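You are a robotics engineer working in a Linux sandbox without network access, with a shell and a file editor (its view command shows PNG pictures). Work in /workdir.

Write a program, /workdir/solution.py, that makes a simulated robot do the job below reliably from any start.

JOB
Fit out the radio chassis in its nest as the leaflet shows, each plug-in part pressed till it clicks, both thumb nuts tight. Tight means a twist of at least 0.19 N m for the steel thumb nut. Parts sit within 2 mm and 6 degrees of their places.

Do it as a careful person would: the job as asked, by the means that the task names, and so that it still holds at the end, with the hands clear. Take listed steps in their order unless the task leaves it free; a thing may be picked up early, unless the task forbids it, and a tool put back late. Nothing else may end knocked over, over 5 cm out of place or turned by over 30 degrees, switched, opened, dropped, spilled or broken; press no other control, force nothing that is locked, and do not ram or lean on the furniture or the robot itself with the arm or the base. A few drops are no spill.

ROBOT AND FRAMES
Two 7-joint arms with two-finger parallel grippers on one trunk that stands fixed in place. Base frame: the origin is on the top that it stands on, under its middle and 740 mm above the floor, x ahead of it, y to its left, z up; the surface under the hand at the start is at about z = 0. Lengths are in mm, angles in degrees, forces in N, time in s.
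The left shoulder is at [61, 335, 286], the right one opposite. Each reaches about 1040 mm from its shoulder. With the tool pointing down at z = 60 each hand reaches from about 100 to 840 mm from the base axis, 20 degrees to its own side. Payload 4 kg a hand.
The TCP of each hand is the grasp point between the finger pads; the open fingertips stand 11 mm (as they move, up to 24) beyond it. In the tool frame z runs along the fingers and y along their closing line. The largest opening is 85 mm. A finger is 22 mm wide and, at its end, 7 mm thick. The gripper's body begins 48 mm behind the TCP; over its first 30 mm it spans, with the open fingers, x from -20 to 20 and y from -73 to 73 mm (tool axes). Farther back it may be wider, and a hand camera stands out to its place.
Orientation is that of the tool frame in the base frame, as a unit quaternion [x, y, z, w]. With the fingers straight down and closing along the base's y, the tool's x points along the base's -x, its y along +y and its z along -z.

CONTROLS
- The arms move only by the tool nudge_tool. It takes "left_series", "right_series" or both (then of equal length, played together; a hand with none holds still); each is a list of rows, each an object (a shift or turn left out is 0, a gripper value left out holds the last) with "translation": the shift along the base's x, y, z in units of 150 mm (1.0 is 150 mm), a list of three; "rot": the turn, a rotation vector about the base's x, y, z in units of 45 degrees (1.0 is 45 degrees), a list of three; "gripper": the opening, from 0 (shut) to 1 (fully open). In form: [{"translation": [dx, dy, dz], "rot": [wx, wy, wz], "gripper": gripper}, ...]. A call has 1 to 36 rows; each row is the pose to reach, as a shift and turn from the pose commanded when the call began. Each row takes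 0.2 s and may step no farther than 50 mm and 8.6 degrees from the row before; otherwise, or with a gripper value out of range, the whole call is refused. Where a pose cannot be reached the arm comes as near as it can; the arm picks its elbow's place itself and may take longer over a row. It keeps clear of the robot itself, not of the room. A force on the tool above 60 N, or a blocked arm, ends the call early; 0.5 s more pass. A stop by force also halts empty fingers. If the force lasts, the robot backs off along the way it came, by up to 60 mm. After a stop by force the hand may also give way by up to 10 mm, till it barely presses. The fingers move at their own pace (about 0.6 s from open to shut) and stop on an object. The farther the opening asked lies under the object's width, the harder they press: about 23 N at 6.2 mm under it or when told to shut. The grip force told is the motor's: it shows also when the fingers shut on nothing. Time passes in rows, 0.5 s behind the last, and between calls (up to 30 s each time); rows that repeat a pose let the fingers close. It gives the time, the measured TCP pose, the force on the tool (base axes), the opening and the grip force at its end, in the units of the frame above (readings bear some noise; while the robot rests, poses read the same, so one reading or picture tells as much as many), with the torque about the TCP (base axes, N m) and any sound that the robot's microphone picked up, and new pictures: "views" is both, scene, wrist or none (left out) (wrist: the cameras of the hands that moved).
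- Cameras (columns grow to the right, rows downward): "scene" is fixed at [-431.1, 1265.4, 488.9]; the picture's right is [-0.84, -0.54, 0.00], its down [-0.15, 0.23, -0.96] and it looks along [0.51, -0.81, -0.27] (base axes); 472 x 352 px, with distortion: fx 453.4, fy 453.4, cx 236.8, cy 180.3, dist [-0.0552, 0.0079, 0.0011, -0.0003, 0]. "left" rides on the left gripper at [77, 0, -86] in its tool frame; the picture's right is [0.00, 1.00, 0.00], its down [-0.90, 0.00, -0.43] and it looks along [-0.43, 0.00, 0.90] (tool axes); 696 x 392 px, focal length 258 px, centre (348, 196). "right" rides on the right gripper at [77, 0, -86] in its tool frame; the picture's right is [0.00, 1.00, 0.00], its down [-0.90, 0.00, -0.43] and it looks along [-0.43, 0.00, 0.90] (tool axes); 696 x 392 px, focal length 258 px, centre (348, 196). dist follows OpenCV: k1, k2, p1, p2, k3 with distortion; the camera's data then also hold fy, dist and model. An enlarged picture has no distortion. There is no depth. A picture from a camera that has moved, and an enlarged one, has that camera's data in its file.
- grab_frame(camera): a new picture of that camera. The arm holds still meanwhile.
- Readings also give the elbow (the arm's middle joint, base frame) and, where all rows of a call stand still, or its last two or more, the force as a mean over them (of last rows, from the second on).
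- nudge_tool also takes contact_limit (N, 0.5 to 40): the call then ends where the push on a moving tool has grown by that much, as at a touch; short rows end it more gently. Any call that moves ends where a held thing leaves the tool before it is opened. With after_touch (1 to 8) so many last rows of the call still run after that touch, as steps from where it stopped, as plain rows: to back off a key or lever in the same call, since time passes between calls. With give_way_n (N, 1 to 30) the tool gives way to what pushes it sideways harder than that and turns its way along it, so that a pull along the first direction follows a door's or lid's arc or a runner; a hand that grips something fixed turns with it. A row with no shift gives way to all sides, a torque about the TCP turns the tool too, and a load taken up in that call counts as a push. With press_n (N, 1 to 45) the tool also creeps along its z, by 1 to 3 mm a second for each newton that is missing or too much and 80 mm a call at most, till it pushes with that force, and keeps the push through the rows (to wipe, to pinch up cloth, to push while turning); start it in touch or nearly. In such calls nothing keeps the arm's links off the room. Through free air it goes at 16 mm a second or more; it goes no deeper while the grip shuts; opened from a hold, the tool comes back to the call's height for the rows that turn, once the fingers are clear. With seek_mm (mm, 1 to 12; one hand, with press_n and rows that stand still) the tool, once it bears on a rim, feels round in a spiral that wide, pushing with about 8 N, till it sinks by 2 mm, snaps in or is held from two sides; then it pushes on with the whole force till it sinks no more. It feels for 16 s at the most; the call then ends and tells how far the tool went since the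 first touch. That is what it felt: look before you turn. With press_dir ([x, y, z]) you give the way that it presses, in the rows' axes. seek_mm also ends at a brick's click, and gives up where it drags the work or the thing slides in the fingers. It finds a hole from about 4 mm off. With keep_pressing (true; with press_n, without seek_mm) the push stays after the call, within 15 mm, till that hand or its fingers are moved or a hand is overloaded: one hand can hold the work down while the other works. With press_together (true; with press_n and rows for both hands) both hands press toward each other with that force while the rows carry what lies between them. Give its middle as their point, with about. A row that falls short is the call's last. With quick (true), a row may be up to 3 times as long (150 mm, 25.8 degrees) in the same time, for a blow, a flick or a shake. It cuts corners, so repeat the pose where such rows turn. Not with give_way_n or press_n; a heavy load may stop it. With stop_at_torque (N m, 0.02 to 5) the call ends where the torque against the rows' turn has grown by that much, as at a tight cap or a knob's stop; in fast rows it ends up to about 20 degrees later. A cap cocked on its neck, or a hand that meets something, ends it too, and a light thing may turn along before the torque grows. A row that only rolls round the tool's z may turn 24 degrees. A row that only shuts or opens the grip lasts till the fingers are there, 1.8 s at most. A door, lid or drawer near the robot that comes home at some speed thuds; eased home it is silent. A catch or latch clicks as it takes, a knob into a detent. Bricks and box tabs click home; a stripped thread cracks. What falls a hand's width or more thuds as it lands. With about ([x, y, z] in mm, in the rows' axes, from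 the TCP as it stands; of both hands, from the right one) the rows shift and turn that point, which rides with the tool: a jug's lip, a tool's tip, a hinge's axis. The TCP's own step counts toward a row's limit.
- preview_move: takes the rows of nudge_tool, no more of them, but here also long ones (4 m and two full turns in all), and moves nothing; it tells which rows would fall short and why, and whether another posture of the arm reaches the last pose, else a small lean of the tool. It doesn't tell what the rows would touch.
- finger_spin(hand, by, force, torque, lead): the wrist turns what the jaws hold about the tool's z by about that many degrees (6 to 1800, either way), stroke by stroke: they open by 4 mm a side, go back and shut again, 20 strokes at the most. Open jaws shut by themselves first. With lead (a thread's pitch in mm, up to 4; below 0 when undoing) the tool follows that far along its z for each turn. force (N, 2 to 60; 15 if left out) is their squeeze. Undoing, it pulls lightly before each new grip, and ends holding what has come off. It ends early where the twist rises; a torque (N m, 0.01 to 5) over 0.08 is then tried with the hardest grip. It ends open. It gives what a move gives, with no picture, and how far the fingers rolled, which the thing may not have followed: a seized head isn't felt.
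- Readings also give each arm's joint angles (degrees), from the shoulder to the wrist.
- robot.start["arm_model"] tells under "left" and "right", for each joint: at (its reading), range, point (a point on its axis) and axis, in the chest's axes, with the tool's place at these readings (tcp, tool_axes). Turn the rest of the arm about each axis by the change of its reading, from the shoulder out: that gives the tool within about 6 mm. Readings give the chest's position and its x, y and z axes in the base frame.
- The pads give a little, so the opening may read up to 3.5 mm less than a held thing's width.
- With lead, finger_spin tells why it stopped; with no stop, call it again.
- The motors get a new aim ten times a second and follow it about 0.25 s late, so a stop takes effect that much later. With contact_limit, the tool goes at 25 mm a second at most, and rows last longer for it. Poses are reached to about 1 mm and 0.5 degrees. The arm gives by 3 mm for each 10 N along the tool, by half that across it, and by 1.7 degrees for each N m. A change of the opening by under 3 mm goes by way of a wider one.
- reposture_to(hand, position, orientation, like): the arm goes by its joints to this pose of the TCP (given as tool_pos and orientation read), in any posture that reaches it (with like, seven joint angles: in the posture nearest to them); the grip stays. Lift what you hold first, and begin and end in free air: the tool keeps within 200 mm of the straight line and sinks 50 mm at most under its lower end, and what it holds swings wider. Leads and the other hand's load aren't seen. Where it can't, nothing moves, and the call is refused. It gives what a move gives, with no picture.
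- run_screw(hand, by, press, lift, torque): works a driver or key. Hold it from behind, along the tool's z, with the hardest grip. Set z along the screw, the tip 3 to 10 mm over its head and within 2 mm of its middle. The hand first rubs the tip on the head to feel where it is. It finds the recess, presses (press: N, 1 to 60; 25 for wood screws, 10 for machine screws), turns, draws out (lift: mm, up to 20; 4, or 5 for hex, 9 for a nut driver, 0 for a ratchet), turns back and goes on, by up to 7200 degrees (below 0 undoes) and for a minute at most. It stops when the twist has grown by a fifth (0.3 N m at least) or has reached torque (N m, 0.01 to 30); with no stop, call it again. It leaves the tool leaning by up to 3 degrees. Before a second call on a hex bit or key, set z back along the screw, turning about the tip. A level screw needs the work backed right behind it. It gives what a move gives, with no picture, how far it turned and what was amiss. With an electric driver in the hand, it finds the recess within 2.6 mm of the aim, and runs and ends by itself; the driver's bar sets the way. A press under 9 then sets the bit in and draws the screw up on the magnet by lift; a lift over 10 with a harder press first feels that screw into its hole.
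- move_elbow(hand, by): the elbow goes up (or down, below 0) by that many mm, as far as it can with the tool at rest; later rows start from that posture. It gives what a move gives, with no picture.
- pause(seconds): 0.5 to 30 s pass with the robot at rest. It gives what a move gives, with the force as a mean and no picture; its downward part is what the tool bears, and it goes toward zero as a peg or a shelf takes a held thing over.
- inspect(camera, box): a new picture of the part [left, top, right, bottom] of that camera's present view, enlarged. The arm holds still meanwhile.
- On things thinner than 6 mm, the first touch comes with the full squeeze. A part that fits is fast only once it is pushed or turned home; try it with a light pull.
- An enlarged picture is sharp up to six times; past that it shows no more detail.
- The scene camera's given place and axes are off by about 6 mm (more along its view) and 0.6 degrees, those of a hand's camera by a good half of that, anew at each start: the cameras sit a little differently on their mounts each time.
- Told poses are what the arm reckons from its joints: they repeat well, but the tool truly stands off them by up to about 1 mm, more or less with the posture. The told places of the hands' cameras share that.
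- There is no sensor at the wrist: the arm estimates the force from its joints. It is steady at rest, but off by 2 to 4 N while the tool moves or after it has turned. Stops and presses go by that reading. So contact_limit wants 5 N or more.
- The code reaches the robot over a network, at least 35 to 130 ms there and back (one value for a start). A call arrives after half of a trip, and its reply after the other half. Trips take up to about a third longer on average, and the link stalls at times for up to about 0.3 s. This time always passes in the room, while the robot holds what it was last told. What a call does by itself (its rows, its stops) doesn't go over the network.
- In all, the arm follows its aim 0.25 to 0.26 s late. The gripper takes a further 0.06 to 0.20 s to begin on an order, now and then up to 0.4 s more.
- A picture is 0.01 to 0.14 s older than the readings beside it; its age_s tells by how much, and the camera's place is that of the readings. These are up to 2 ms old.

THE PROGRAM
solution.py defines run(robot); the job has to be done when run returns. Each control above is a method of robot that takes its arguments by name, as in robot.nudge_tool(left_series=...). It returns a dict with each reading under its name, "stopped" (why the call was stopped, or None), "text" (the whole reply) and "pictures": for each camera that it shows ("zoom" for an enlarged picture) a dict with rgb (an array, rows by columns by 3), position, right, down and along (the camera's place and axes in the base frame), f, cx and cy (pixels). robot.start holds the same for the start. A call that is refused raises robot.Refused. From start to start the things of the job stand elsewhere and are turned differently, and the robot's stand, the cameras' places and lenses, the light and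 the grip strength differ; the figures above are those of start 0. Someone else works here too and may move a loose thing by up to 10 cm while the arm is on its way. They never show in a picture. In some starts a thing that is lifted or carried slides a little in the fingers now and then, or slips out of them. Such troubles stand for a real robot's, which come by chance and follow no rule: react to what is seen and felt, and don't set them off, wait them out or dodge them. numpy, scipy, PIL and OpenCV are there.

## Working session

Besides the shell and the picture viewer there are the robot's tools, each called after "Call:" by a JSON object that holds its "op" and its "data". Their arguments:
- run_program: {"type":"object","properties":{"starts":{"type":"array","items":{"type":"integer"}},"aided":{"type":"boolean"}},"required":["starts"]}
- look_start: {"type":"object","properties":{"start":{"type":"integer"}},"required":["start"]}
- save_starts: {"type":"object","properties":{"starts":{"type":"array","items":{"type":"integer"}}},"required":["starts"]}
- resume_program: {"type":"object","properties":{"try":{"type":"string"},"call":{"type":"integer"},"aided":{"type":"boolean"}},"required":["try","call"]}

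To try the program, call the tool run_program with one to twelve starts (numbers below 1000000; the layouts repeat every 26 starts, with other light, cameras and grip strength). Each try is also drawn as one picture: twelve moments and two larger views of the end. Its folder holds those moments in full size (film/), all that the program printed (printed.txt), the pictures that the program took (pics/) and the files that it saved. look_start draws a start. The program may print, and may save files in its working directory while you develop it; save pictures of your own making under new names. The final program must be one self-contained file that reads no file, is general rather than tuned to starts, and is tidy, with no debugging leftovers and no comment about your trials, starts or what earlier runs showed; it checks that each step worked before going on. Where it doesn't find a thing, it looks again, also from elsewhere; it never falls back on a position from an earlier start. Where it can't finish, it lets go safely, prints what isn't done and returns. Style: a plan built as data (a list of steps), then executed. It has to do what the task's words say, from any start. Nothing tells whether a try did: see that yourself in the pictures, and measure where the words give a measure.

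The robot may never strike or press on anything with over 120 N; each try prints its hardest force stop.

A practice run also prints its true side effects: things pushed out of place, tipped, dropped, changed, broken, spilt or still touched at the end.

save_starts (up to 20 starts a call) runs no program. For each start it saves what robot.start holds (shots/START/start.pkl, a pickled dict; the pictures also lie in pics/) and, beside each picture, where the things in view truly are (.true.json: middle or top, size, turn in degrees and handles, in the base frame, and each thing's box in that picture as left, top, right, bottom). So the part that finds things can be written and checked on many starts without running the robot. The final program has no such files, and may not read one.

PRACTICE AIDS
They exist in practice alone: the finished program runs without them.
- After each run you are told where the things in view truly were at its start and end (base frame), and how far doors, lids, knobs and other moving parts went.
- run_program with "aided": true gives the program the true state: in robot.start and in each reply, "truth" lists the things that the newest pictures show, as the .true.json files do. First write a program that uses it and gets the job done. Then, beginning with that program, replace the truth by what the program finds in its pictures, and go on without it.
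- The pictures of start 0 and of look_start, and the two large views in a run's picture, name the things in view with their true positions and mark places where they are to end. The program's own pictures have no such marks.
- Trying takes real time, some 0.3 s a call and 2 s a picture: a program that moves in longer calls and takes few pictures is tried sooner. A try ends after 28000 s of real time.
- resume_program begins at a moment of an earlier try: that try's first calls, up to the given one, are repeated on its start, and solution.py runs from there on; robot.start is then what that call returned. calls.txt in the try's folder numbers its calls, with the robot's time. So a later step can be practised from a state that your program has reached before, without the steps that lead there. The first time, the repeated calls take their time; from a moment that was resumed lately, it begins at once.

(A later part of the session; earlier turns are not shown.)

```bash
cd /workdir; cat src/a_head.py src/b_shape.py src/c_fit.py
```

```text
"""Fit out the radio chassis: board, plug-in parts, spacers, bridge and thumb nuts.

Lengths are in mm, angles in degrees, forces in N. A pose is a 4 x 4 matrix in the base frame.
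"""
import contextlib
import copy
import heapq
import itertools
import re
from dataclasses import dataclass, replace

import cv2
import numpy as np
from scipy.ndimage import gaussian_filter, maximum_filter
from scipy.spatial.distance import cdist
from scipy.spatial.transform import Rotation


class Trouble(Exception):
    """An action did not give what it should have; it may be tried again."""


class Blocked(Trouble):
    """An arm did not get to where it should go."""


class Failure(Exception):
    """The job cannot go on."""


# ---------------------------------------------------------------- poses

def unit(v):
    return np.asarray(v, float) / np.linalg.norm(v)


def wrap(angle):
    return (angle + 180.0) % 360.0 - 180.0


def pose_of(shift=(0, 0, 0), turn=(0, 0, 0)):
    """The pose with that shift and rotation vector."""
    pose = np.eye(4)
    pose[:3, :3] = cv2.Rodrigues(np.radians(np.asarray(turn, float)))[0]
    pose[:3, 3] = shift
    return pose


def at(x=0.0, y=0.0, z=0.0, yaw=0.0):
    return pose_of((x, y, z), (0, 0, yaw))


def turn_of(pose):
    return Rotation.from_matrix(pose[:3, :3]).as_rotvec(degrees=True)


def yaw_of(pose):
    return np.degrees(np.arctan2(pose[1, 0], pose[0, 0]))


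def tilt_of(pose):
    """The angle between a pose's z and the vertical, up or down."""
    return np.degrees(np.arccos(min(1.0, abs(pose[2, 2]))))


def is_upright(pose):
    return pose[2, 2] > 0.9


def inverse(pose):
    return np.linalg.inv(pose)


def apply(pose, points):
    return np.asarray(points, float) @ pose[:3, :3].T + pose[:3, 3]


def shifted(pose, by):
    """The pose moved along the base's axes."""
    return pose_of(by) @ pose


def swung(pose, point, yaw):
    """The pose turned about the vertical through a point."""
    return at(*point, yaw) @ shifted(pose, -point)


def gap(a, b):
    """The distance and the angle between two poses."""
    return np.linalg.norm(a[:3, 3] - b[:3, 3]), np.linalg.norm(turn_of(inverse(a) @ b))


def between(a, b, share):
    pose = pose_of(turn=share * turn_of(b @ inverse(a))) @ a
    pose[:3, 3] = a[:3, 3] + share * (b[:3, 3] - a[:3, 3])
    return pose


def corners(low, high):
    return np.array(list(itertools.product(*zip(low, high))), float)


def spread_out(points, distance):
    """Those of some points that lie that far from all that are chosen before them."""
    chosen = []
    for point in points:
        if all(np.linalg.norm(point - other) > distance for other in chosen):
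            chosen.append(point)
    return chosen


X, Y, Z = np.eye(3)
DOWN = pose_of(turn=(0, 180, 0))


# ---------------------------------------------------------------- shapes and their fit to pictures

class Shape:
    """A rigid thing as points on its edges, and boxes that hide what lies behind them.

    Each point has a tangent, the normals of the two faces that meet there, a sign (1: the first
    face is the lighter in red, -1: the darker, 0: either) and a flag for smooth sides, which show
    only as an outline.
    """

    def __init__(self, step):
        self.step = step
        self.rows = np.zeros((0, 14))
        self.boxes = np.zeros((0, 2, 3))

    def line(self, a, b, face, other, sign=0, smooth=False):
        a, b = np.asarray(a, float), np.asarray(b, float)
        count = max(1, round(np.linalg.norm(b - a) / self.step))
        points = a + np.outer((np.arange(count) + 0.5) / count, b - a)
        rest = np.tile(np.r_[unit(b - a), face, other, sign, smooth], (count, 1))
        self.rows = np.vstack([self.rows, np.hstack([points, rest])])
        return self

    def rect(self, x, y, length, width, z, sign=0, face=Z, outward=1):
        for out, half, along, reach in ((X, length / 2, Y, width / 2), (Y, width / 2, X, length / 2)):
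            for side in (1, -1):
                middle = np.array([x, y, z]) + side * half * out
                self.line(middle - reach * along, middle + reach * along, face, outward * side * out, sign)
        return self

    def circle(self, x, y, diameter, z, sign=0, face=Z, outward=1):
        count = max(12, round(np.pi * diameter / self.step))
        for angle in np.arange(count) * 2 * np.pi / count:
            out = np.array([np.cos(angle), np.sin(angle), 0])
            point, along = np.array([x, y, z]) + out * diameter / 2, np.cross(Z, out) * 0.01
            self.line(point - along, point + along, face, outward * out, sign)
        return self

    def block(self, x, y, length, width, low, high):
        box = [[x - length / 2, y - width / 2, low], [x + length / 2, y + width / 2, high]]
        self.boxes = np.concatenate([self.boxes, [box]])
        return self

    def box(self, x, y, length, width, low, high):
        self.rect(x, y, length, width, high).rect(x, y, length, width, low, face=-Z)
        for i, j in itertools.product((1, -1), repeat=2):
            px, py = x + i * length / 2, y + j * width / 2
            self.line((px, py, low), (px, py, high), i * X, j * Y)
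        return self.block(x, y, length, width, low, high)

    def cylinder(self, x, y, diameter, low, high, top=True):
        self.circle(x, y, diameter, low, face=-Z)
        if top:
            self.circle(x, y, diameter, high)
        for angle in np.arange(36) * 10.0:
            px, py, _ = apply(at(x, y, 0, angle), X * diameter / 2)
            self.line((px, py, low), (px, py, high), at(yaw=angle - 5)[:3, 0], at(yaw=angle + 5)[:3, 0], smooth=True)
        self.block(x, y, 0.7 * diameter, 0.7 * diameter, low, high)
        return self.block(x, y, 0.92 * diameter, 0.38 * diameter, low, high).block(x, y, 0.38 * diameter, 0.92 * diameter, low, high)

    def bore(self, diameter, z, face):
        return self.circle(0, 0, diameter, z, face=face, outward=-1)

    def above(self, z):
        """The part of this shape over a level."""
        part = copy.copy(self)
        part.rows = self.rows[self.rows[:, 2] > z]
        return part

    def seen_from(self, eye):
        """The rows that show from a point given in the shape's own frame."""
        sight = eye - self.rows[:, :3]
        facing = np.stack([(sight * self.rows[:, k:k + 3]).sum(1) > 0 for k in (6, 9)])
        shown = np.where(self.rows[:, 13] > 0, facing[0] != facing[1], facing.any(0))
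        rows, sight = self.rows[shown], sight[shown]
        if not len(self.boxes):
            return rows
        inner = self.boxes + [[0.15], [-0.15]]
        cuts = (inner[None] - rows[:, None, None, :3]) / (sight + 1e-9)[:, None, None]
        enter, leave = cuts.min(2).max(2), cuts.max(2).min(2)
        return rows[~((leave > np.maximum(enter, 0)) & (enter < 1)).any(1)]


def tint_of(rgb):
    """A colour as red against green, blue against green and brightness, all in logarithms."""
    logs = np.log(rgb + 8.0)
    return np.stack([logs[..., 0] - logs[..., 1], logs[..., 2] - logs[..., 1], logs.mean(-1)], -1)


def is_bare(tints):
    return (np.hypot(1.5 * tints[..., 0], tints[..., 1]) < 0.085) & (tints[..., 2] > -0.8) & (tints[..., 2] < 0.5)


class View:
    """A picture with its camera; `hidden` marks the pixels that are of no use."""

    def __init__(self, picture, mount=None):
        self.rgb = np.asarray(picture["rgb"], np.float32)
        if picture.get("dist") is not None:
            lens = [[picture["f"], 0, picture["cx"] - 0.5], [0, picture["fy"], picture["cy"] - 0.5], [0, 0, 1]]
            self.rgb = cv2.undistort(self.rgb, np.array(lens), np.array(picture["dist"], float))
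        self.told = np.eye(4)
        self.told[:3] = np.array([picture[k] for k in ("right", "down", "along", "position")]).T
        self.told[:3, :3] = Rotation.from_matrix(self.told[:3, :3]).as_matrix()
        self.pose = self.told if mount is None else self.told @ mount
        self.f = picture["f"]
        self.middle = np.array([picture["cx"], picture["cy"]]) - 0.5
        self.hidden = np.zeros(self.rgb.shape[:2], np.uint8)
        self.soft = cv2.GaussianBlur(self.rgb, (0, 0), 0.8)
        self.fields = {}
        self.tints = self.bare = None

    def compare(self, bench):
        """Sets each pixel's tint against the bench's, and marks those that show bare bench."""
        self.tints = tint_of(self.soft) - np.float32(bench)
        alike = is_bare(self.tints) & (self.hidden == 0)
        if alike.mean() > 0.1:
            self.tints -= np.median(self.tints[alike][::7], 0)
        self.bare = is_bare(self.tints)
        return self

    def silhouette(self):
        """This view with nothing but bare bench light and all else dark."""
        plain = copy.copy(self)
        plain.rgb, plain.tints, plain.hidden = None, None, self.hidden.copy()
        plain.soft = cv2.GaussianBlur(np.repeat(self.bare[..., None] * np.float32(100), 3, 2), (0, 0), 1.0)
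        return plain

    def pixels(self):
        return np.stack(np.indices(self.hidden.shape)[::-1], -1)

    def read(self, layer, pixels):
        """The values of a layer of the picture at some pixels."""
        return layer[np.rint(pixels[..., 1]).astype(int).clip(0, len(layer) - 1),
                     np.rint(pixels[..., 0]).astype(int).clip(0, layer.shape[1] - 1)]

    @property
    def eye(self):
        return self.pose[:3, 3]

    def project(self, points, camera=None):
        local = apply(inverse(self.pose if camera is None else camera), points)
        return self.middle + self.f * local[..., :2] / np.maximum(local[..., 2:], 1.0)

    def on_plane(self, pixels, z):
        """Where the rays of some pixels meet the level z."""
        flat = (np.asarray(pixels, float) - self.middle) / self.f
        rays = np.concatenate([flat, np.ones(flat.shape[:-1] + (1,))], -1) @ self.pose[:3, :3].T
        return self.eye + rays * (z - self.eye[2]) / np.minimum(rays[..., 2:], -1e-3)

    def scale(self, point):
        """Pixels per mm at a point."""
        return self.f / max(20.0, (point - self.eye) @ self.pose[:3, 2])

    def shows(self, pixels, margin=0):
        inside = ((pixels >= margin) & (pixels < np.array(self.hidden.shape[::-1]) - margin)).all(-1)
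        return inside & (self.read(self.hidden, pixels) == 0)

    def cover(self, points, margin, layer=None):
        """A layer in which the outline of some points is filled, with a margin (mm) round it."""
        layer = np.zeros_like(self.hidden) if layer is None else layer
        depths = (points - self.eye) @ self.pose[:3, 2]
        ahead, behind = depths > 10, depths <= 10
        shares = (depths[ahead, None] - 10) / (depths[ahead, None] - depths[behind])
        cuts = points[ahead, None] + shares[..., None] * (points[behind] - points[ahead, None])
        if ahead.any():
            hull = cv2.convexHull(np.rint(self.project(np.vstack([points[ahead], *cuts]))).astype(np.int32))
            cv2.fillConvexPoly(layer, hull, 1)
            cv2.polylines(layer, [hull], True, 1, 1 + min(80, int(2 * margin * self.f / depths[ahead].max())))
        return layer

    def hide(self, points, margin=2.0):
        self.cover(points, margin, self.hidden)

    def colours(self, pixels):
        pixels = np.asarray(pixels, np.float32)
        flat = pixels.reshape(len(pixels), -1, 2)
        return cv2.remap(self.soft, flat, None, cv2.INTER_LINEAR,
                         borderMode=cv2.BORDER_REPLICATE).reshape(pixels.shape[:-1] + (3,))

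    def outline(self, shape, pose):
        """The rows of a shape that face the camera, their pixels and their outward normals there."""
        rows = shape.seen_from(apply(inverse(pose), self.eye))
        pixels = self.project(apply(pose, rows[:, :3]))
        along = self.project(apply(pose, rows[:, :3] + 0.1 * rows[:, 3:6])) - pixels
        out = self.project(apply(pose, rows[:, :3] + 0.1 * rows[:, 9:12])) - pixels
        normals = along[:, ::-1] * [1, -1] / (np.linalg.norm(along, axis=1, keepdims=True) + 1e-9)
        return rows, pixels, normals * np.where((normals * out).sum(1) < 0, -1, 1)[:, None]

    def match(self, shape, pose, reach):
        """For a shape's edge points: the best step in colour within reach (mm) across each."""
        rows, pixels, normals = self.outline(shape, pose)
        keep = self.shows(pixels, 3)
        rows, pixels, normals = rows[keep], pixels[keep], normals[keep]
        if not len(rows):
            return np.zeros((0, 3)), normals, np.zeros(0), np.zeros(0)
        spread = max(1.2, reach * self.scale(apply(pose, rows[:, :3].mean(0))) / 2)
        offsets = np.arange(-int(2 * spread) - 3, int(2 * spread) + 4)
        across = pixels[:, None] + offsets[None, :, None] * normals[:, None]
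        aside = normals[:, None, ::-1] * [1.5, -1.5]
        profile = (self.colours(across) + self.colours(across + aside) + self.colours(across - aside)) / 3
        steps = profile[:, :-2] - profile[:, 2:]
        sign = rows[:, 12:13]
        strength = np.where(sign == 0, np.linalg.norm(steps @ CONTRAST, axis=2), np.maximum(0, sign * steps[..., 0]))
        before, here, after = strength[:, :-2], strength[:, 1:-1], strength[:, 2:]
        peaks = np.where((here >= before) & (here > after) & (here > 4.0), here, 0)
        best = (np.sqrt(peaks) * np.exp(-0.5 * (offsets[2:-2] / spread) ** 2)).argmax(1)
        pick = np.arange(len(rows)), best
        fine = 0.5 * (before[pick] - after[pick]) / np.minimum(before[pick] - 2 * here[pick] + after[pick], -1e-6)
        found = (pixels * normals).sum(1) + offsets[2:-2][best] + fine.clip(-1, 1)
        return rows[:, :3], normals, found, np.minimum(1.0, peaks[pick] / 12.0)


CONTRAST = np.array([[0.33, 0.34, 0.33], [0.9, -0.9, 0.0], [0.45, 0.45, -0.9]]).T


def fit(views, shape, place, slack, reaches):
    """Fits numbers x, each within about its slack of 0, so that place(x, view) puts the shape on its edges.

    Gives x and the share of the shape's visible edge points that then lie on an edge.
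    """
    slack = np.asarray(slack, float)
    x = np.zeros(len(slack))
    for reach in reaches:
        poses = [place(x * slack, view) for view in views]
        matches = [view.match(shape, pose, reach) for view, pose in zip(views, poses)]
        spreads = [max(0.5, reach * view.scale(pose[:3, 3]) / 4) for view, pose in zip(views, poses)]
        weight = np.concatenate([match[3] for match in matches])

        def misses(guess):
            return np.concatenate([
                ((view.project(apply(place(guess * slack, view), points)) * normals).sum(1) - found) / spread
                for view, (points, normals, found, _), spread in zip(views, matches, spreads)])

        miss = misses(x)
        slopes = np.stack([(misses(x + 1e-3 * step) - miss) / 1e-3 for step in np.eye(len(x))], 1)
        start = x
        for _ in range(5):
            now = miss + slopes @ (x - start)
            trust = 0.2 * weight / (1 + now ** 2)
            x = x - np.linalg.solve(slopes.T @ (slopes * trust[:, None]) + np.eye(len(x)), slopes.T @ (trust * now) + x)
    return x * slack, (weight / (1 + (misses(x) / 2) ** 4)).sum() / max(20, len(weight))


def refine(views, shape, pose, slack, reaches):
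    """The pose of a shape near a guess; slack holds three shifts and three turns in its own axes."""
    x, quality = fit(views, shape, lambda x, _: pose @ pose_of(x[:3], x[3:]), slack, reaches)
    return pose @ pose_of(x[:3], x[3:]), quality


def edge_field(view, shrink):
    """How clearly an edge runs through each pixel of a shrunken view, for eight directions."""
    if shrink not in view.fields:
        small = cv2.resize(view.soft, None, fx=1 / shrink, fy=1 / shrink, interpolation=cv2.INTER_AREA) @ np.float32(CONTRAST)
        across, down = (cv2.Sobel(small, cv2.CV_32F, k, 1 - k) / 4 for k in (1, 0))
        slopes = np.stack([np.linalg.norm(across * np.cos(a) + down * np.sin(a), axis=2) for a in np.arange(8) * np.pi / 8])
        clear = np.clip((slopes - np.roll(slopes, 4, axis=0) * 1.5 - 2) / 16, 0, 1).astype(np.float32)
        view.fields[shrink] = np.stack([cv2.GaussianBlur(layer, (0, 0), 0.7) for layer in clear])
    return view.fields[shrink]


def edge_scores(view, shape, pose, shifts, step):
    """How well a shape's outline lies on edges, to within about a step (mm), for each of some shifts of its pose."""
    shrink = max(1, round(0.7 * step * view.scale(pose[:3, 3])))
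    edges = edge_field(view, shrink)
    rows, _, normals = view.outline(shape, pose)
    thin = max(1, len(rows) // 120)
    rows, normals = rows[::thin], normals[::thin]
    pixels = view.project(apply(pose, rows[:, :3]) + shifts[:, None])
    direction = np.rint(np.arctan2(normals[:, 1], normals[:, 0]) * 8 / np.pi).astype(int) % 8
    u, v = (((pixels[..., k] + 0.5) / shrink).astype(int).clip(0, edges.shape[2 - k] - 1) for k in (0, 1))
    return np.where(view.shows(pixels), edges[direction, v, u], 0.15).mean(1)


def search(views, shape, guesses, radius, step, rises=(0,)):
    """Slides each guess over a grid, at some heights; gives the best place for each, the best of all first."""
    line = np.arange(-round(radius / step), round(radius / step) + 1) * step
    shifts, results = np.array(list(itertools.product(line, line, rises)), float), []
    for pose in guesses:
        scores = sum(edge_scores(view, shape, pose, shifts, step) for view in views)
        results.append((scores.max(), shifted(pose, shifts[scores.argmax()])))
    return [pose for _, pose in sorted(results, key=lambda result: -result[0])]
```

```bash
cd /workdir; cat src/d_parts.py src/e_body.py
```

```text
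# ---------------------------------------------------------------- the things of the job and the plan

@dataclass(eq=False)
class Kind:
    """A kind of thing, in its own frame: the origin under its middle, x along it, z up."""
    name: str
    size: tuple                 # length, width, height
    tint: tuple                 # the colour of its top against the bench's, see tint_of
    tips: float = 10.0          # the height of the fingertips that hold it
    rim: float = 7.0            # the height up to which the fingers must leave it free when it is fitted
    symmetry: int = 180         # a turn that leaves it the same; 30 stands for a round thing
    shape: Shape = None
    fallen_shape: Shape = None  # where more of it shows when it is not upright
    blocks: tuple = None        # the room that it takes, as (x, y, length, width, low, high); the last is held
    marks: tuple = ()           # blocks in which its surface is not plain; they tell its top from its foot
    ups: tuple = (Z, Y, X, -Z)  # the directions in it that may point up when it rests

    def __post_init__(self):
        length, width, height = self.size
        self.round = self.symmetry == 30
        self.shape = self.shape or Shape(0.7).box(0, 0, length, width, 0, height)
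        self.blocks = self.blocks or ((0, 0, length, width, 0, height),)
        ring = [at(yaw=yaw)[:2, 0] for yaw in range(0, 360, 15)] if self.round else corners((-1, -1), (1, 1))
        self.hull = np.array([(x + i * length / 2, y + j * width / 2, z)
                              for x, y, length, width, *levels in self.blocks for i, j in ring for z in levels])

    def outer(self, margin=0.0):
        """The corners of the box round it."""
        length, width, height = self.size
        return corners((-length / 2 - margin, -width / 2 - margin, 0), (length / 2 + margin, width / 2 + margin, height))

    def middle(self, pose):
        return apply(pose, self.size[2] / 2 * Z)

    def shape_at(self, pose):
        return self.shape if is_upright(pose) else self.fallen_shape or self.shape

    def up_at(self, pose):
        return max(self.ups, key=lambda up: up @ pose[2, :3])

    def resting(self, up):
        """Its pose on the bench with that direction up and its middle over the origin."""
        axis = X if abs(up[2]) == 1 else unit(np.cross(up, Z))
        turned = pose_of(turn=np.degrees(np.arccos(up[2])) * axis)
        return shifted(turned, -np.r_[self.middle(turned)[:2], (self.hull @ up).min()])

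    def period(self, up):
        """The least turn about the vertical that leaves its outline the same, with that direction up."""
        if abs(up[2]) == 1:
            return self.symmetry
        return 360 if self.fallen_shape else 90 if np.ptp(np.array(self.size)[up == 0]) == 0 else 180


@dataclass(eq=False)
class Thing:
    kind: Kind
    pose: np.ndarray
    certainty: float = 1.0
    fitted: bool = False
    astray: bool = False        # whether it has fallen among other things, and lies there anyhow


@dataclass(eq=False)
class Step:
    title: str
    action: str                 # lay, plug or screw
    kind: Kind
    place: tuple                # where its origin belongs, in the chassis's frame


BOARD_LEVEL, SOCKET_LEVEL, BRIDGE_LEVEL, NUT_LEVEL, STUD_TOP, STUD_X = 20.0, 21.6, 52.6, 57.6, 68.0, 72.0
RED_PIN = np.array([-77.0, 60.0, 24.0])


def finned_shape():
    shape = Shape(0.7).box(0, 0, 40, 20, 0, 8)
    for x in range(-18, 19, 6):
        shape.box(x, 0, 3, 20, 8, 26)
    return shape


BLADES = ((4.6, 0, 5.4, 6, 1, 7.2), (-4.6, 0, 5.4, 6, 1, 7.2))
BROWN = Kind("brown power connector", (34, 14, 24), (0.27, -0.22, -0.95), marks=((0, 0, 31, 11, 23, 25),))
GREY = Kind("grey speaker connector", (28, 14, 24), (-0.05, 0.15, -0.52), marks=((0, 0, 25, 11, 23, 25),))
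YELLOW = Kind("yellow phone connector", (22, 14, 24), (0.13, -1.02, -0.42), marks=((0, 0, 19, 11, 23, 25),))
TUNER = Kind("silver tuner", (42, 13, 30), (-0.09, 0.19, 0.10), tips=16, marks=((0, 0, 28, 14, 18.8, 23),))
WIRELESS = Kind("blue wireless module", (28, 13, 30), (-0.41, 0.72, -0.42), tips=16, marks=((0, 0, 22.5, 14, 17.2, 24.3),))
CAN = Kind("gold shield can", (26, 22, 16), (0.14, -0.53, -0.28), tips=8, rim=5,
           marks=tuple((x, y, 2.4, 2.4, 15, 17) for x in (-8, 0, 8) for y in (-6, 0, 6)))
SINK = Kind("black heat sink", (40, 20, 26), (-0.07, 0.19, -1.4), tips=12, fallen_shape=finned_shape(), marks=((0, 0, 36, 21, 9, 27),))
RELAY = Kind("orange relay", (15, 15, 22), (0.49, -0.45, -0.30), symmetry=90, ups=(Z, Y, -Z),
             marks=((0, 0, 12, 16, 12, 19), (0, 0, 16, 12, 12, 19)))
GREEN_FUSE = Kind("green blade fuse", (19, 5, 19), (-0.72, -0.27, -0.48), marks=BLADES)
RED_FUSE = Kind("red blade fuse", (19, 5, 19), (0.85, 0.05, -0.55), marks=BLADES)
SPACER = Kind("white spacer", (14, 14, 31), (-0.07, 0.14, 0.29), tips=21, symmetry=30, ups=(Z, Y),
              shape=Shape(0.6).cylinder(0, 0, 14, 0, 31).bore(6.6, 0, -Z).bore(6.6, 31, Z))
NUT = Kind("steel thumb nut", (25, 25, 17), (-0.07, 0.18, 0.09), tips=8.7, symmetry=30,
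           shape=Shape(0.6).circle(0, 0, 23.4, 17).circle(0, 0, 6.5, 17, 1, outward=-1),
           fallen_shape=Shape(0.6).cylinder(0, 0, 13, 0, 7.5, top=False).cylinder(0, 0, 24.6, 7.5, 16.3, top=False)
           .circle(0, 0, 23.4, 17).bore(6.5, 0, -Z).bore(6.5, 17, Z),
           blocks=((0, 0, 12.4, 12.4, 0, 7.5), (0, 0, 24.6, 24.6, 7.5, 17)), ups=(Z, unit((0, 7, 6.5)), Y, -Z))

SOCKETS = [(BROWN, -46, 50), (GREY, 2, 50), (YELLOW, 46, 50), (TUNER, -34, 0), (WIRELESS, 37, 0), (CAN, -14, -47),
           (SINK, -56, -47), (RELAY, 16, -47), (RELAY, 40, -47), (GREEN_FUSE, 67, -30), (RED_FUSE, 67, -56)]
SOCKET_BLOCKS = [(x, y, kind.size[0] + 5.8, kind.size[1] + 5.8, 1.6, 1.6 + kind.rim) for kind, x, y in SOCKETS]


def bridge_shape():
    shape = Shape(1.5).rect(0, 0, 166, 18, 5).rect(0, 0, 98.6, 10.9, 16)
    shape.step = 0.5
    for x in (STUD_X, -STUD_X):
        shape.circle(x, 0, 7.5, 5, 1, outward=-1)
    return shape.block(0, 0, 99, 11, 5, 16).block(0, 0, 166, 18, 0, 5)


def board_shape():
    shape = Shape(2.0).rect(0, 0, 166, 136, 1.2, -1).circle(*RED_PIN[:2], 10, 1.6, 1)
    shape.circle(STUD_X, 0, 6.8, 1.6).circle(-STUD_X, 0, 6.8, 1.6).rect(5, 0, 18.4, 11.8, 23.65, 1)
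    for socket in SOCKET_BLOCKS:
        shape.rect(*socket[:4], socket[5], 1).block(*socket)
    return shape.block(5, 0, 17, 17, 2, 23)


CHASSIS_WALLS = [wall for s in (1, -1) for wall in ((0, 74 * s, 178, 2, 10, 24.9), (88 * s, 0, 2, 150, 10, 24.9))]
CLAMPS = [(96.65 * i, 59 * j, 13.7, 21.6, 10, 18.7) for i in (1, -1) for j in (1, -1)]
STUDS = [(STUD_X * s, 0, 6, 6, 14, STUD_TOP) for s in (1, -1)]


def chassis_shape():
    shape = Shape(2.5).rect(0, 0, 178, 150, 25).rect(0, 0, 173.7, 145.8, 25, 1, outward=-1)
    shape.rect(0, 0, 172.6, 144.1, 14, 1).rect(0, 0, 209.6, 181.8, 10.9, 1)
    shape.step = 1.0
    for wall, clamp in zip(CHASSIS_WALLS, CLAMPS):
        shape.block(*wall).block(*clamp).rect(*clamp[:4], clamp[5])
        shape.circle(*np.sign(clamp[:2]) * [77, 60], 10, 20)
    for i in (1, -1):
        shape.circle(0, 45 * i, 10, 20).circle(STUD_X * i, 0, 4, STUD_TOP)
    return shape.circle(0, 0, 10, 20)


BRIDGE = Kind("hold-down bridge", (166, 18, 16), (-0.08, 0.18, 0.36), tips=7, rim=5, shape=bridge_shape(),
              blocks=((0, 0, 166, 18, 0, 5), (0, 0, 100, 12, 5, 16)), ups=(Z,))
BOARD = Kind("green main board", (166, 136, 24), (-0.43, -0.2, -0.73), tips=9.6, rim=3, symmetry=360,
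             shape=board_shape(), blocks=((0, 0, 166, 136, 0, 2), *SOCKET_BLOCKS, (5, 0, 18, 20, 2, 23.6)), ups=(Z,))
CHASSIS = Kind("chassis", (210, 182, 25), (-0.08, 0.18, 0.2), shape=chassis_shape(),
               blocks=((0, 0, 210, 182, 0, 11), *CHASSIS_WALLS, *CLAMPS, *STUDS), ups=(Z,))

PLAN = [
    Step("board onto the studs, red ring over the red pin", "lay", BOARD, (0, 0, BOARD_LEVEL)),
    *[Step(f"{kind.name} into its socket", "plug", kind, (x, y, SOCKET_LEVEL)) for kind, x, y in SOCKETS],
    Step("first spacer onto its stud", "lay", SPACER, (-STUD_X, 0, SOCKET_LEVEL)),
    Step("second spacer onto its stud", "lay", SPACER, (STUD_X, 0, SOCKET_LEVEL)),
    Step("bridge onto the spacers", "lay", BRIDGE, (0, 0, BRIDGE_LEVEL)),
    Step("first thumb nut tight", "screw", NUT, (-STUD_X, 0, NUT_LEVEL)),
    Step("second thumb nut tight", "screw", NUT, (STUD_X, 0, NUT_LEVEL)),
]
PARTS = [step.kind for step in PLAN]


# ---------------------------------------------------------------- the robot's body and the room

SHOULDER = {"left": np.array([60.0, 330.0, 285.0]), "right": np.array([60.0, -330.0, 285.0])}
JOINT_SIGN = {"left": np.array([-1, 1, 1, 1, 1, 1, 1]), "right": np.array([1, 1, -1, 1, -1, 1, -1])}
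JOINT_LOW, JOINT_HIGH = np.array([[-170, -122, -170, 10, -170, -114, -168], [170, 122, 170, 143, 170, 114, 168]])
UPPER_ARM, FOREARM, HAND = 420.8, 314.3, 309.5
CAMERA = pose_of((77, 0, -86.1), (0, -25.5, 0)) @ at(yaw=90)
FOCAL_LENGTH, PICTURE = 257.7, np.array([696, 392])


def fingertip(opening):
    """How far the fingertips stand beyond the TCP."""
    return np.sqrt(57.0 ** 2 - (opening / 2 - 6) ** 2) - 33.0


def upright_tool(side, x, y, z, roll=0.0):
    """The tool straight down at a point; without roll, its camera is on the side away from the shoulder."""
    return at(x, y, z, np.degrees(np.arctan2(y - SHOULDER[side][1], x - SHOULDER[side][0])) + 180 + roll) @ DOWN


def joints_for(side, pose, swivel=0.0):
    """The joint angles for a tool pose, with the elbow swung that far from its highest place; or None."""
    reach = pose[:3, 3] - HAND * pose[:3, 2] - SHOULDER[side]
    span = np.linalg.norm(reach)
    if not UPPER_ARM - FOREARM < span < UPPER_ARM + FOREARM:
        return None
    along = reach / span
    out = pose_of(turn=-swivel * along)[:3, :3] @ unit(Z - along * along[2])
    cosine = (UPPER_ARM ** 2 + span ** 2 - FOREARM ** 2) / (2 * span * UPPER_ARM)
    upper, hinge = cosine * along + np.sqrt(1 - cosine ** 2) * out, np.cross(out, along)
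    frame = np.stack([np.cross(hinge, upper), hinge, upper], 1)
    bend = np.degrees(np.arccos(np.clip(upper @ (reach - UPPER_ARM * upper) / FOREARM, -1, 1)))
    wrist = (frame @ pose_of(turn=bend * Y)[:3, :3]).T @ pose[:3, :3] * [-1, -1, 1]
    joints = wrap(np.r_[swing_angles(frame, 2), bend, swing_angles(wrist, 0)]) * JOINT_SIGN[side]
    return joints if (joints >= JOINT_LOW).all() and (joints <= JOINT_HIGH).all() else None


def swing_angles(turn, small):
    """A rotation as turns about z, y and z, of which the one with that index is within a right angle."""
    angles = np.degrees([np.arctan2(turn[1, 2], turn[0, 2]), np.arccos(np.clip(turn[2, 2], -1, 1)),
                         np.arctan2(turn[2, 1], -turn[2, 0])])
    return angles if abs(angles[small]) <= 90 else angles * [1, -1, 1] + [180, 0, 180]


def links(side, joints):
    """The elbows, wrists and tool poses for some rows of joint angles."""
    angles = np.atleast_2d(joints) * JOINT_SIGN[side] + [0, 0, 0, 0, 0, 0, 180]
    upper = Rotation.from_euler("ZYZ", angles[:, :3], degrees=True)
    fore = upper * Rotation.from_euler("YZ", angles[:, 3:5], degrees=True)
    tool = np.tile(np.eye(4), (len(angles), 1, 1))
    tool[:, :3, :3] = (fore * Rotation.from_euler("YZ", angles[:, 5:], degrees=True)).as_matrix()
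    elbow = SHOULDER[side] + upper.apply(UPPER_ARM * Z)
    wrist = elbow + fore.apply(FOREARM * Z)
    tool[:, :3, 3] = wrist + HAND * tool[:, :3, 2]
    return elbow, wrist, tool


def hand_balls(opening):
    """The gripper and its camera as balls (x, y, z, radius) in the tool frame."""
    tip, half = fingertip(opening), opening / 2
    balls = [(0, 0, -95, 50), (0, 0, -135, 48), (0, 0, -190, 45), (0, 0, -250, 45), (79, 0, -105, 21)]
    for s in (1, -1):
        balls += [(54, 25 * s, -158, 27), (0, 18 * s, -68, 22), (0, s * (half / 2 + 36), tip - 88, 20)]
        balls += [(x, s * (half + 3.5), tip - up, 3.5) for x in (-7.5, 0, 7.5) for up in (3.5, 12, 21)]
        balls += [(x, s * (half + out), tip - up, r) for x in (-6, 6) for out, up, r in ((5, 30, 6), (9, 41, 8), (22, 52, 10))]
    return np.array(balls, float)


def finger_points(width, opening):
    """Points in the room that the fingers' ends pass through as they close from an opening to a width, in the tool frame."""
    return np.array([(x, s * y, fingertip(width) - up) for s in (1, -1) for x in np.linspace(-11, 11, 9)
                     for y in np.linspace(width / 2 + 1, opening / 2 + 7, 4) for up in (0, 8, 20)])


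ARM_BALLS = 8


def body_balls(side, joints, hand):
    """A whole arm as balls in the base frame, for each row of joint angles; the hand's come last."""
    elbow, wrist, tool = links(side, joints)
    chain = [(SHOULDER[side] + share * (elbow - SHOULDER[side]), 52) for share in (0.35, 0.55, 0.75)] + [(elbow, 68)]
    chain += [(elbow + share * (wrist - elbow), 50) for share in (0.25, 0.5, 0.75, 1.0)]
    centres = np.concatenate([np.stack([centre for centre, _ in chain], 1),
                              hand[:, :3] @ tool[:, :3, :3].transpose(0, 2, 1) + tool[:, None, :3, 3]], 1)
    radii = np.r_[[radius for _, radius in chain], hand[:, 3]]
    return np.concatenate([centres, np.broadcast_to(radii[:, None], centres.shape[:2] + (1,))], 2)


@dataclass(eq=False)
class Solid:
    """A box, grown all round by a radius, that the arms keep a margin away from."""
    pose: np.ndarray
    half: tuple
    radius: float = 0.0
    margin: float = 0.0

    def points(self):
        box = corners(-np.array(self.half), self.half)
        return apply(self.pose, (box[:, None] + self.radius * DIRECTIONS).reshape(-1, 3))

    def lies_before(self, point, eye):
        """Whether this box would hide a point from the eye, rather than be hidden by it."""
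        point, eye = apply(inverse(self.pose), [point, eye])
        nearest = np.clip(point, -np.array(self.half), self.half)
        return (nearest - point) @ (eye - nearest) > 0


DIRECTIONS = np.array([unit(d) for d in itertools.product((-1, 0, 1), repeat=3) if any(d)])


def block_solid(pose, x, y, length, width, low, high, margin=0.0):
    return Solid(pose @ at(x, y, (low + high) / 2), (length / 2, width / 2, (high - low) / 2), margin=margin)


def ball_solids(balls, margin=0.0):
    return [Solid(at(*ball[:3]), (0, 0, 0), ball[3], margin) for ball in balls]


class Space:
    """Tells how far points are from some solids."""

    def __init__(self, solids):
        frames = inverse(np.array([solid.pose for solid in solids]))
        self.axes, self.origins = frames[:, :3, :3].reshape(-1, 3).T, frames[:, :3, 3].ravel()
        self.halves = np.ravel([solid.half for solid in solids])
        self.radii = np.array([solid.radius + solid.margin for solid in solids])

    def distance(self, points):
        beyond = np.abs(points @ self.axes + self.origins) - self.halves
        x, y, z = beyond[..., 0::3], beyond[..., 1::3], beyond[..., 2::3]
        outside = np.sqrt(np.maximum(x, 0) ** 2 + np.maximum(y, 0) ** 2 + np.maximum(z, 0) ** 2)
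        return (outside + np.minimum(np.maximum(np.maximum(x, y), z), 0) - self.radii).min(-1)

    def clearance(self, balls):
        return self.distance(balls[..., :3]) - balls[..., 3]

    def in_sight(self, eye, points):
        """Whether the lines from the eye to some points are free."""
        return self.distance(eye + np.linspace(0.05, 0.95, 13)[:, None, None] * (points - eye)).min(0) > 0


BENCH_SIZE = np.array([800.0, 1200.0])
LEAFLET_SHEET = np.array([(-210, -97, 1), (210, -97, 1), (210, 38, 265), (-210, 38, 265)], float)

# The arms' bases, and between them a foot with a bracket and a mast that bears a head.
TRUNK = [solid for x, y, _ in SHOULDER.values()
         for solid in (Solid(at(x, y, 85), (0, 0, 85), 46, 16), Solid(at(x, y, 255), (0, 0, 30), 56, 16))]
TRUNK += [Solid(at(0, 0, 0), (0, 0, 36), 50, 7), Solid(at(-5, 0, 97), (75, 28, 10), 0, 7), Solid(at(-78, 0, 102), (14, 14, 0), 20, 6),
          Solid(pose_of((-85, 0, 415), (0, -15, 0)), (0, 0, 323), 16, 14), Solid(at(-140, 0, 815), (45, 55, 75), 8, 20)]


class Room:
    """What is known of the bench and of all that stands on it."""

    def __init__(self, bench, leaflet):
        self.bench, self.leaflet = bench, leaflet
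        self.things = []

    def uprights(self):
        """The robot's trunk and the leaflet's stand."""
        sheet = self.leaflet @ pose_of((0, -29.5, 133), (-27.1, 0, 0))
        return TRUNK + [Solid(sheet @ at(0, 25, 0), (210, 25, 149), margin=10),
                        block_solid(self.leaflet, 0, 50, 420, 100, 0, 190, 10)]

    def solids(self, without=None):
        """All that an arm may hit, apart from the other arm; walls run behind the bench and at its right end."""
        depth, width = BENCH_SIZE
        around = [block_solid(self.bench, 0, 0, 4000, 4000, -100, 0),
                  block_solid(self.bench, depth / 2 + 500, 0, 1000, 4000, 0, 2000, 20),
                  block_solid(self.bench, 0, -width / 2 - 500, 4000, 1000, 0, 2000, 20)]
        return around + self.uprights() + self.blocks(without)

    def blocks(self, without=None, sockets=True):
        """The room that the known things but one take."""
        return [block_solid(thing.pose, *block) for thing in self.things if thing is not without
                for block in thing.kind.blocks if sockets or block not in SOCKET_BLOCKS]
```

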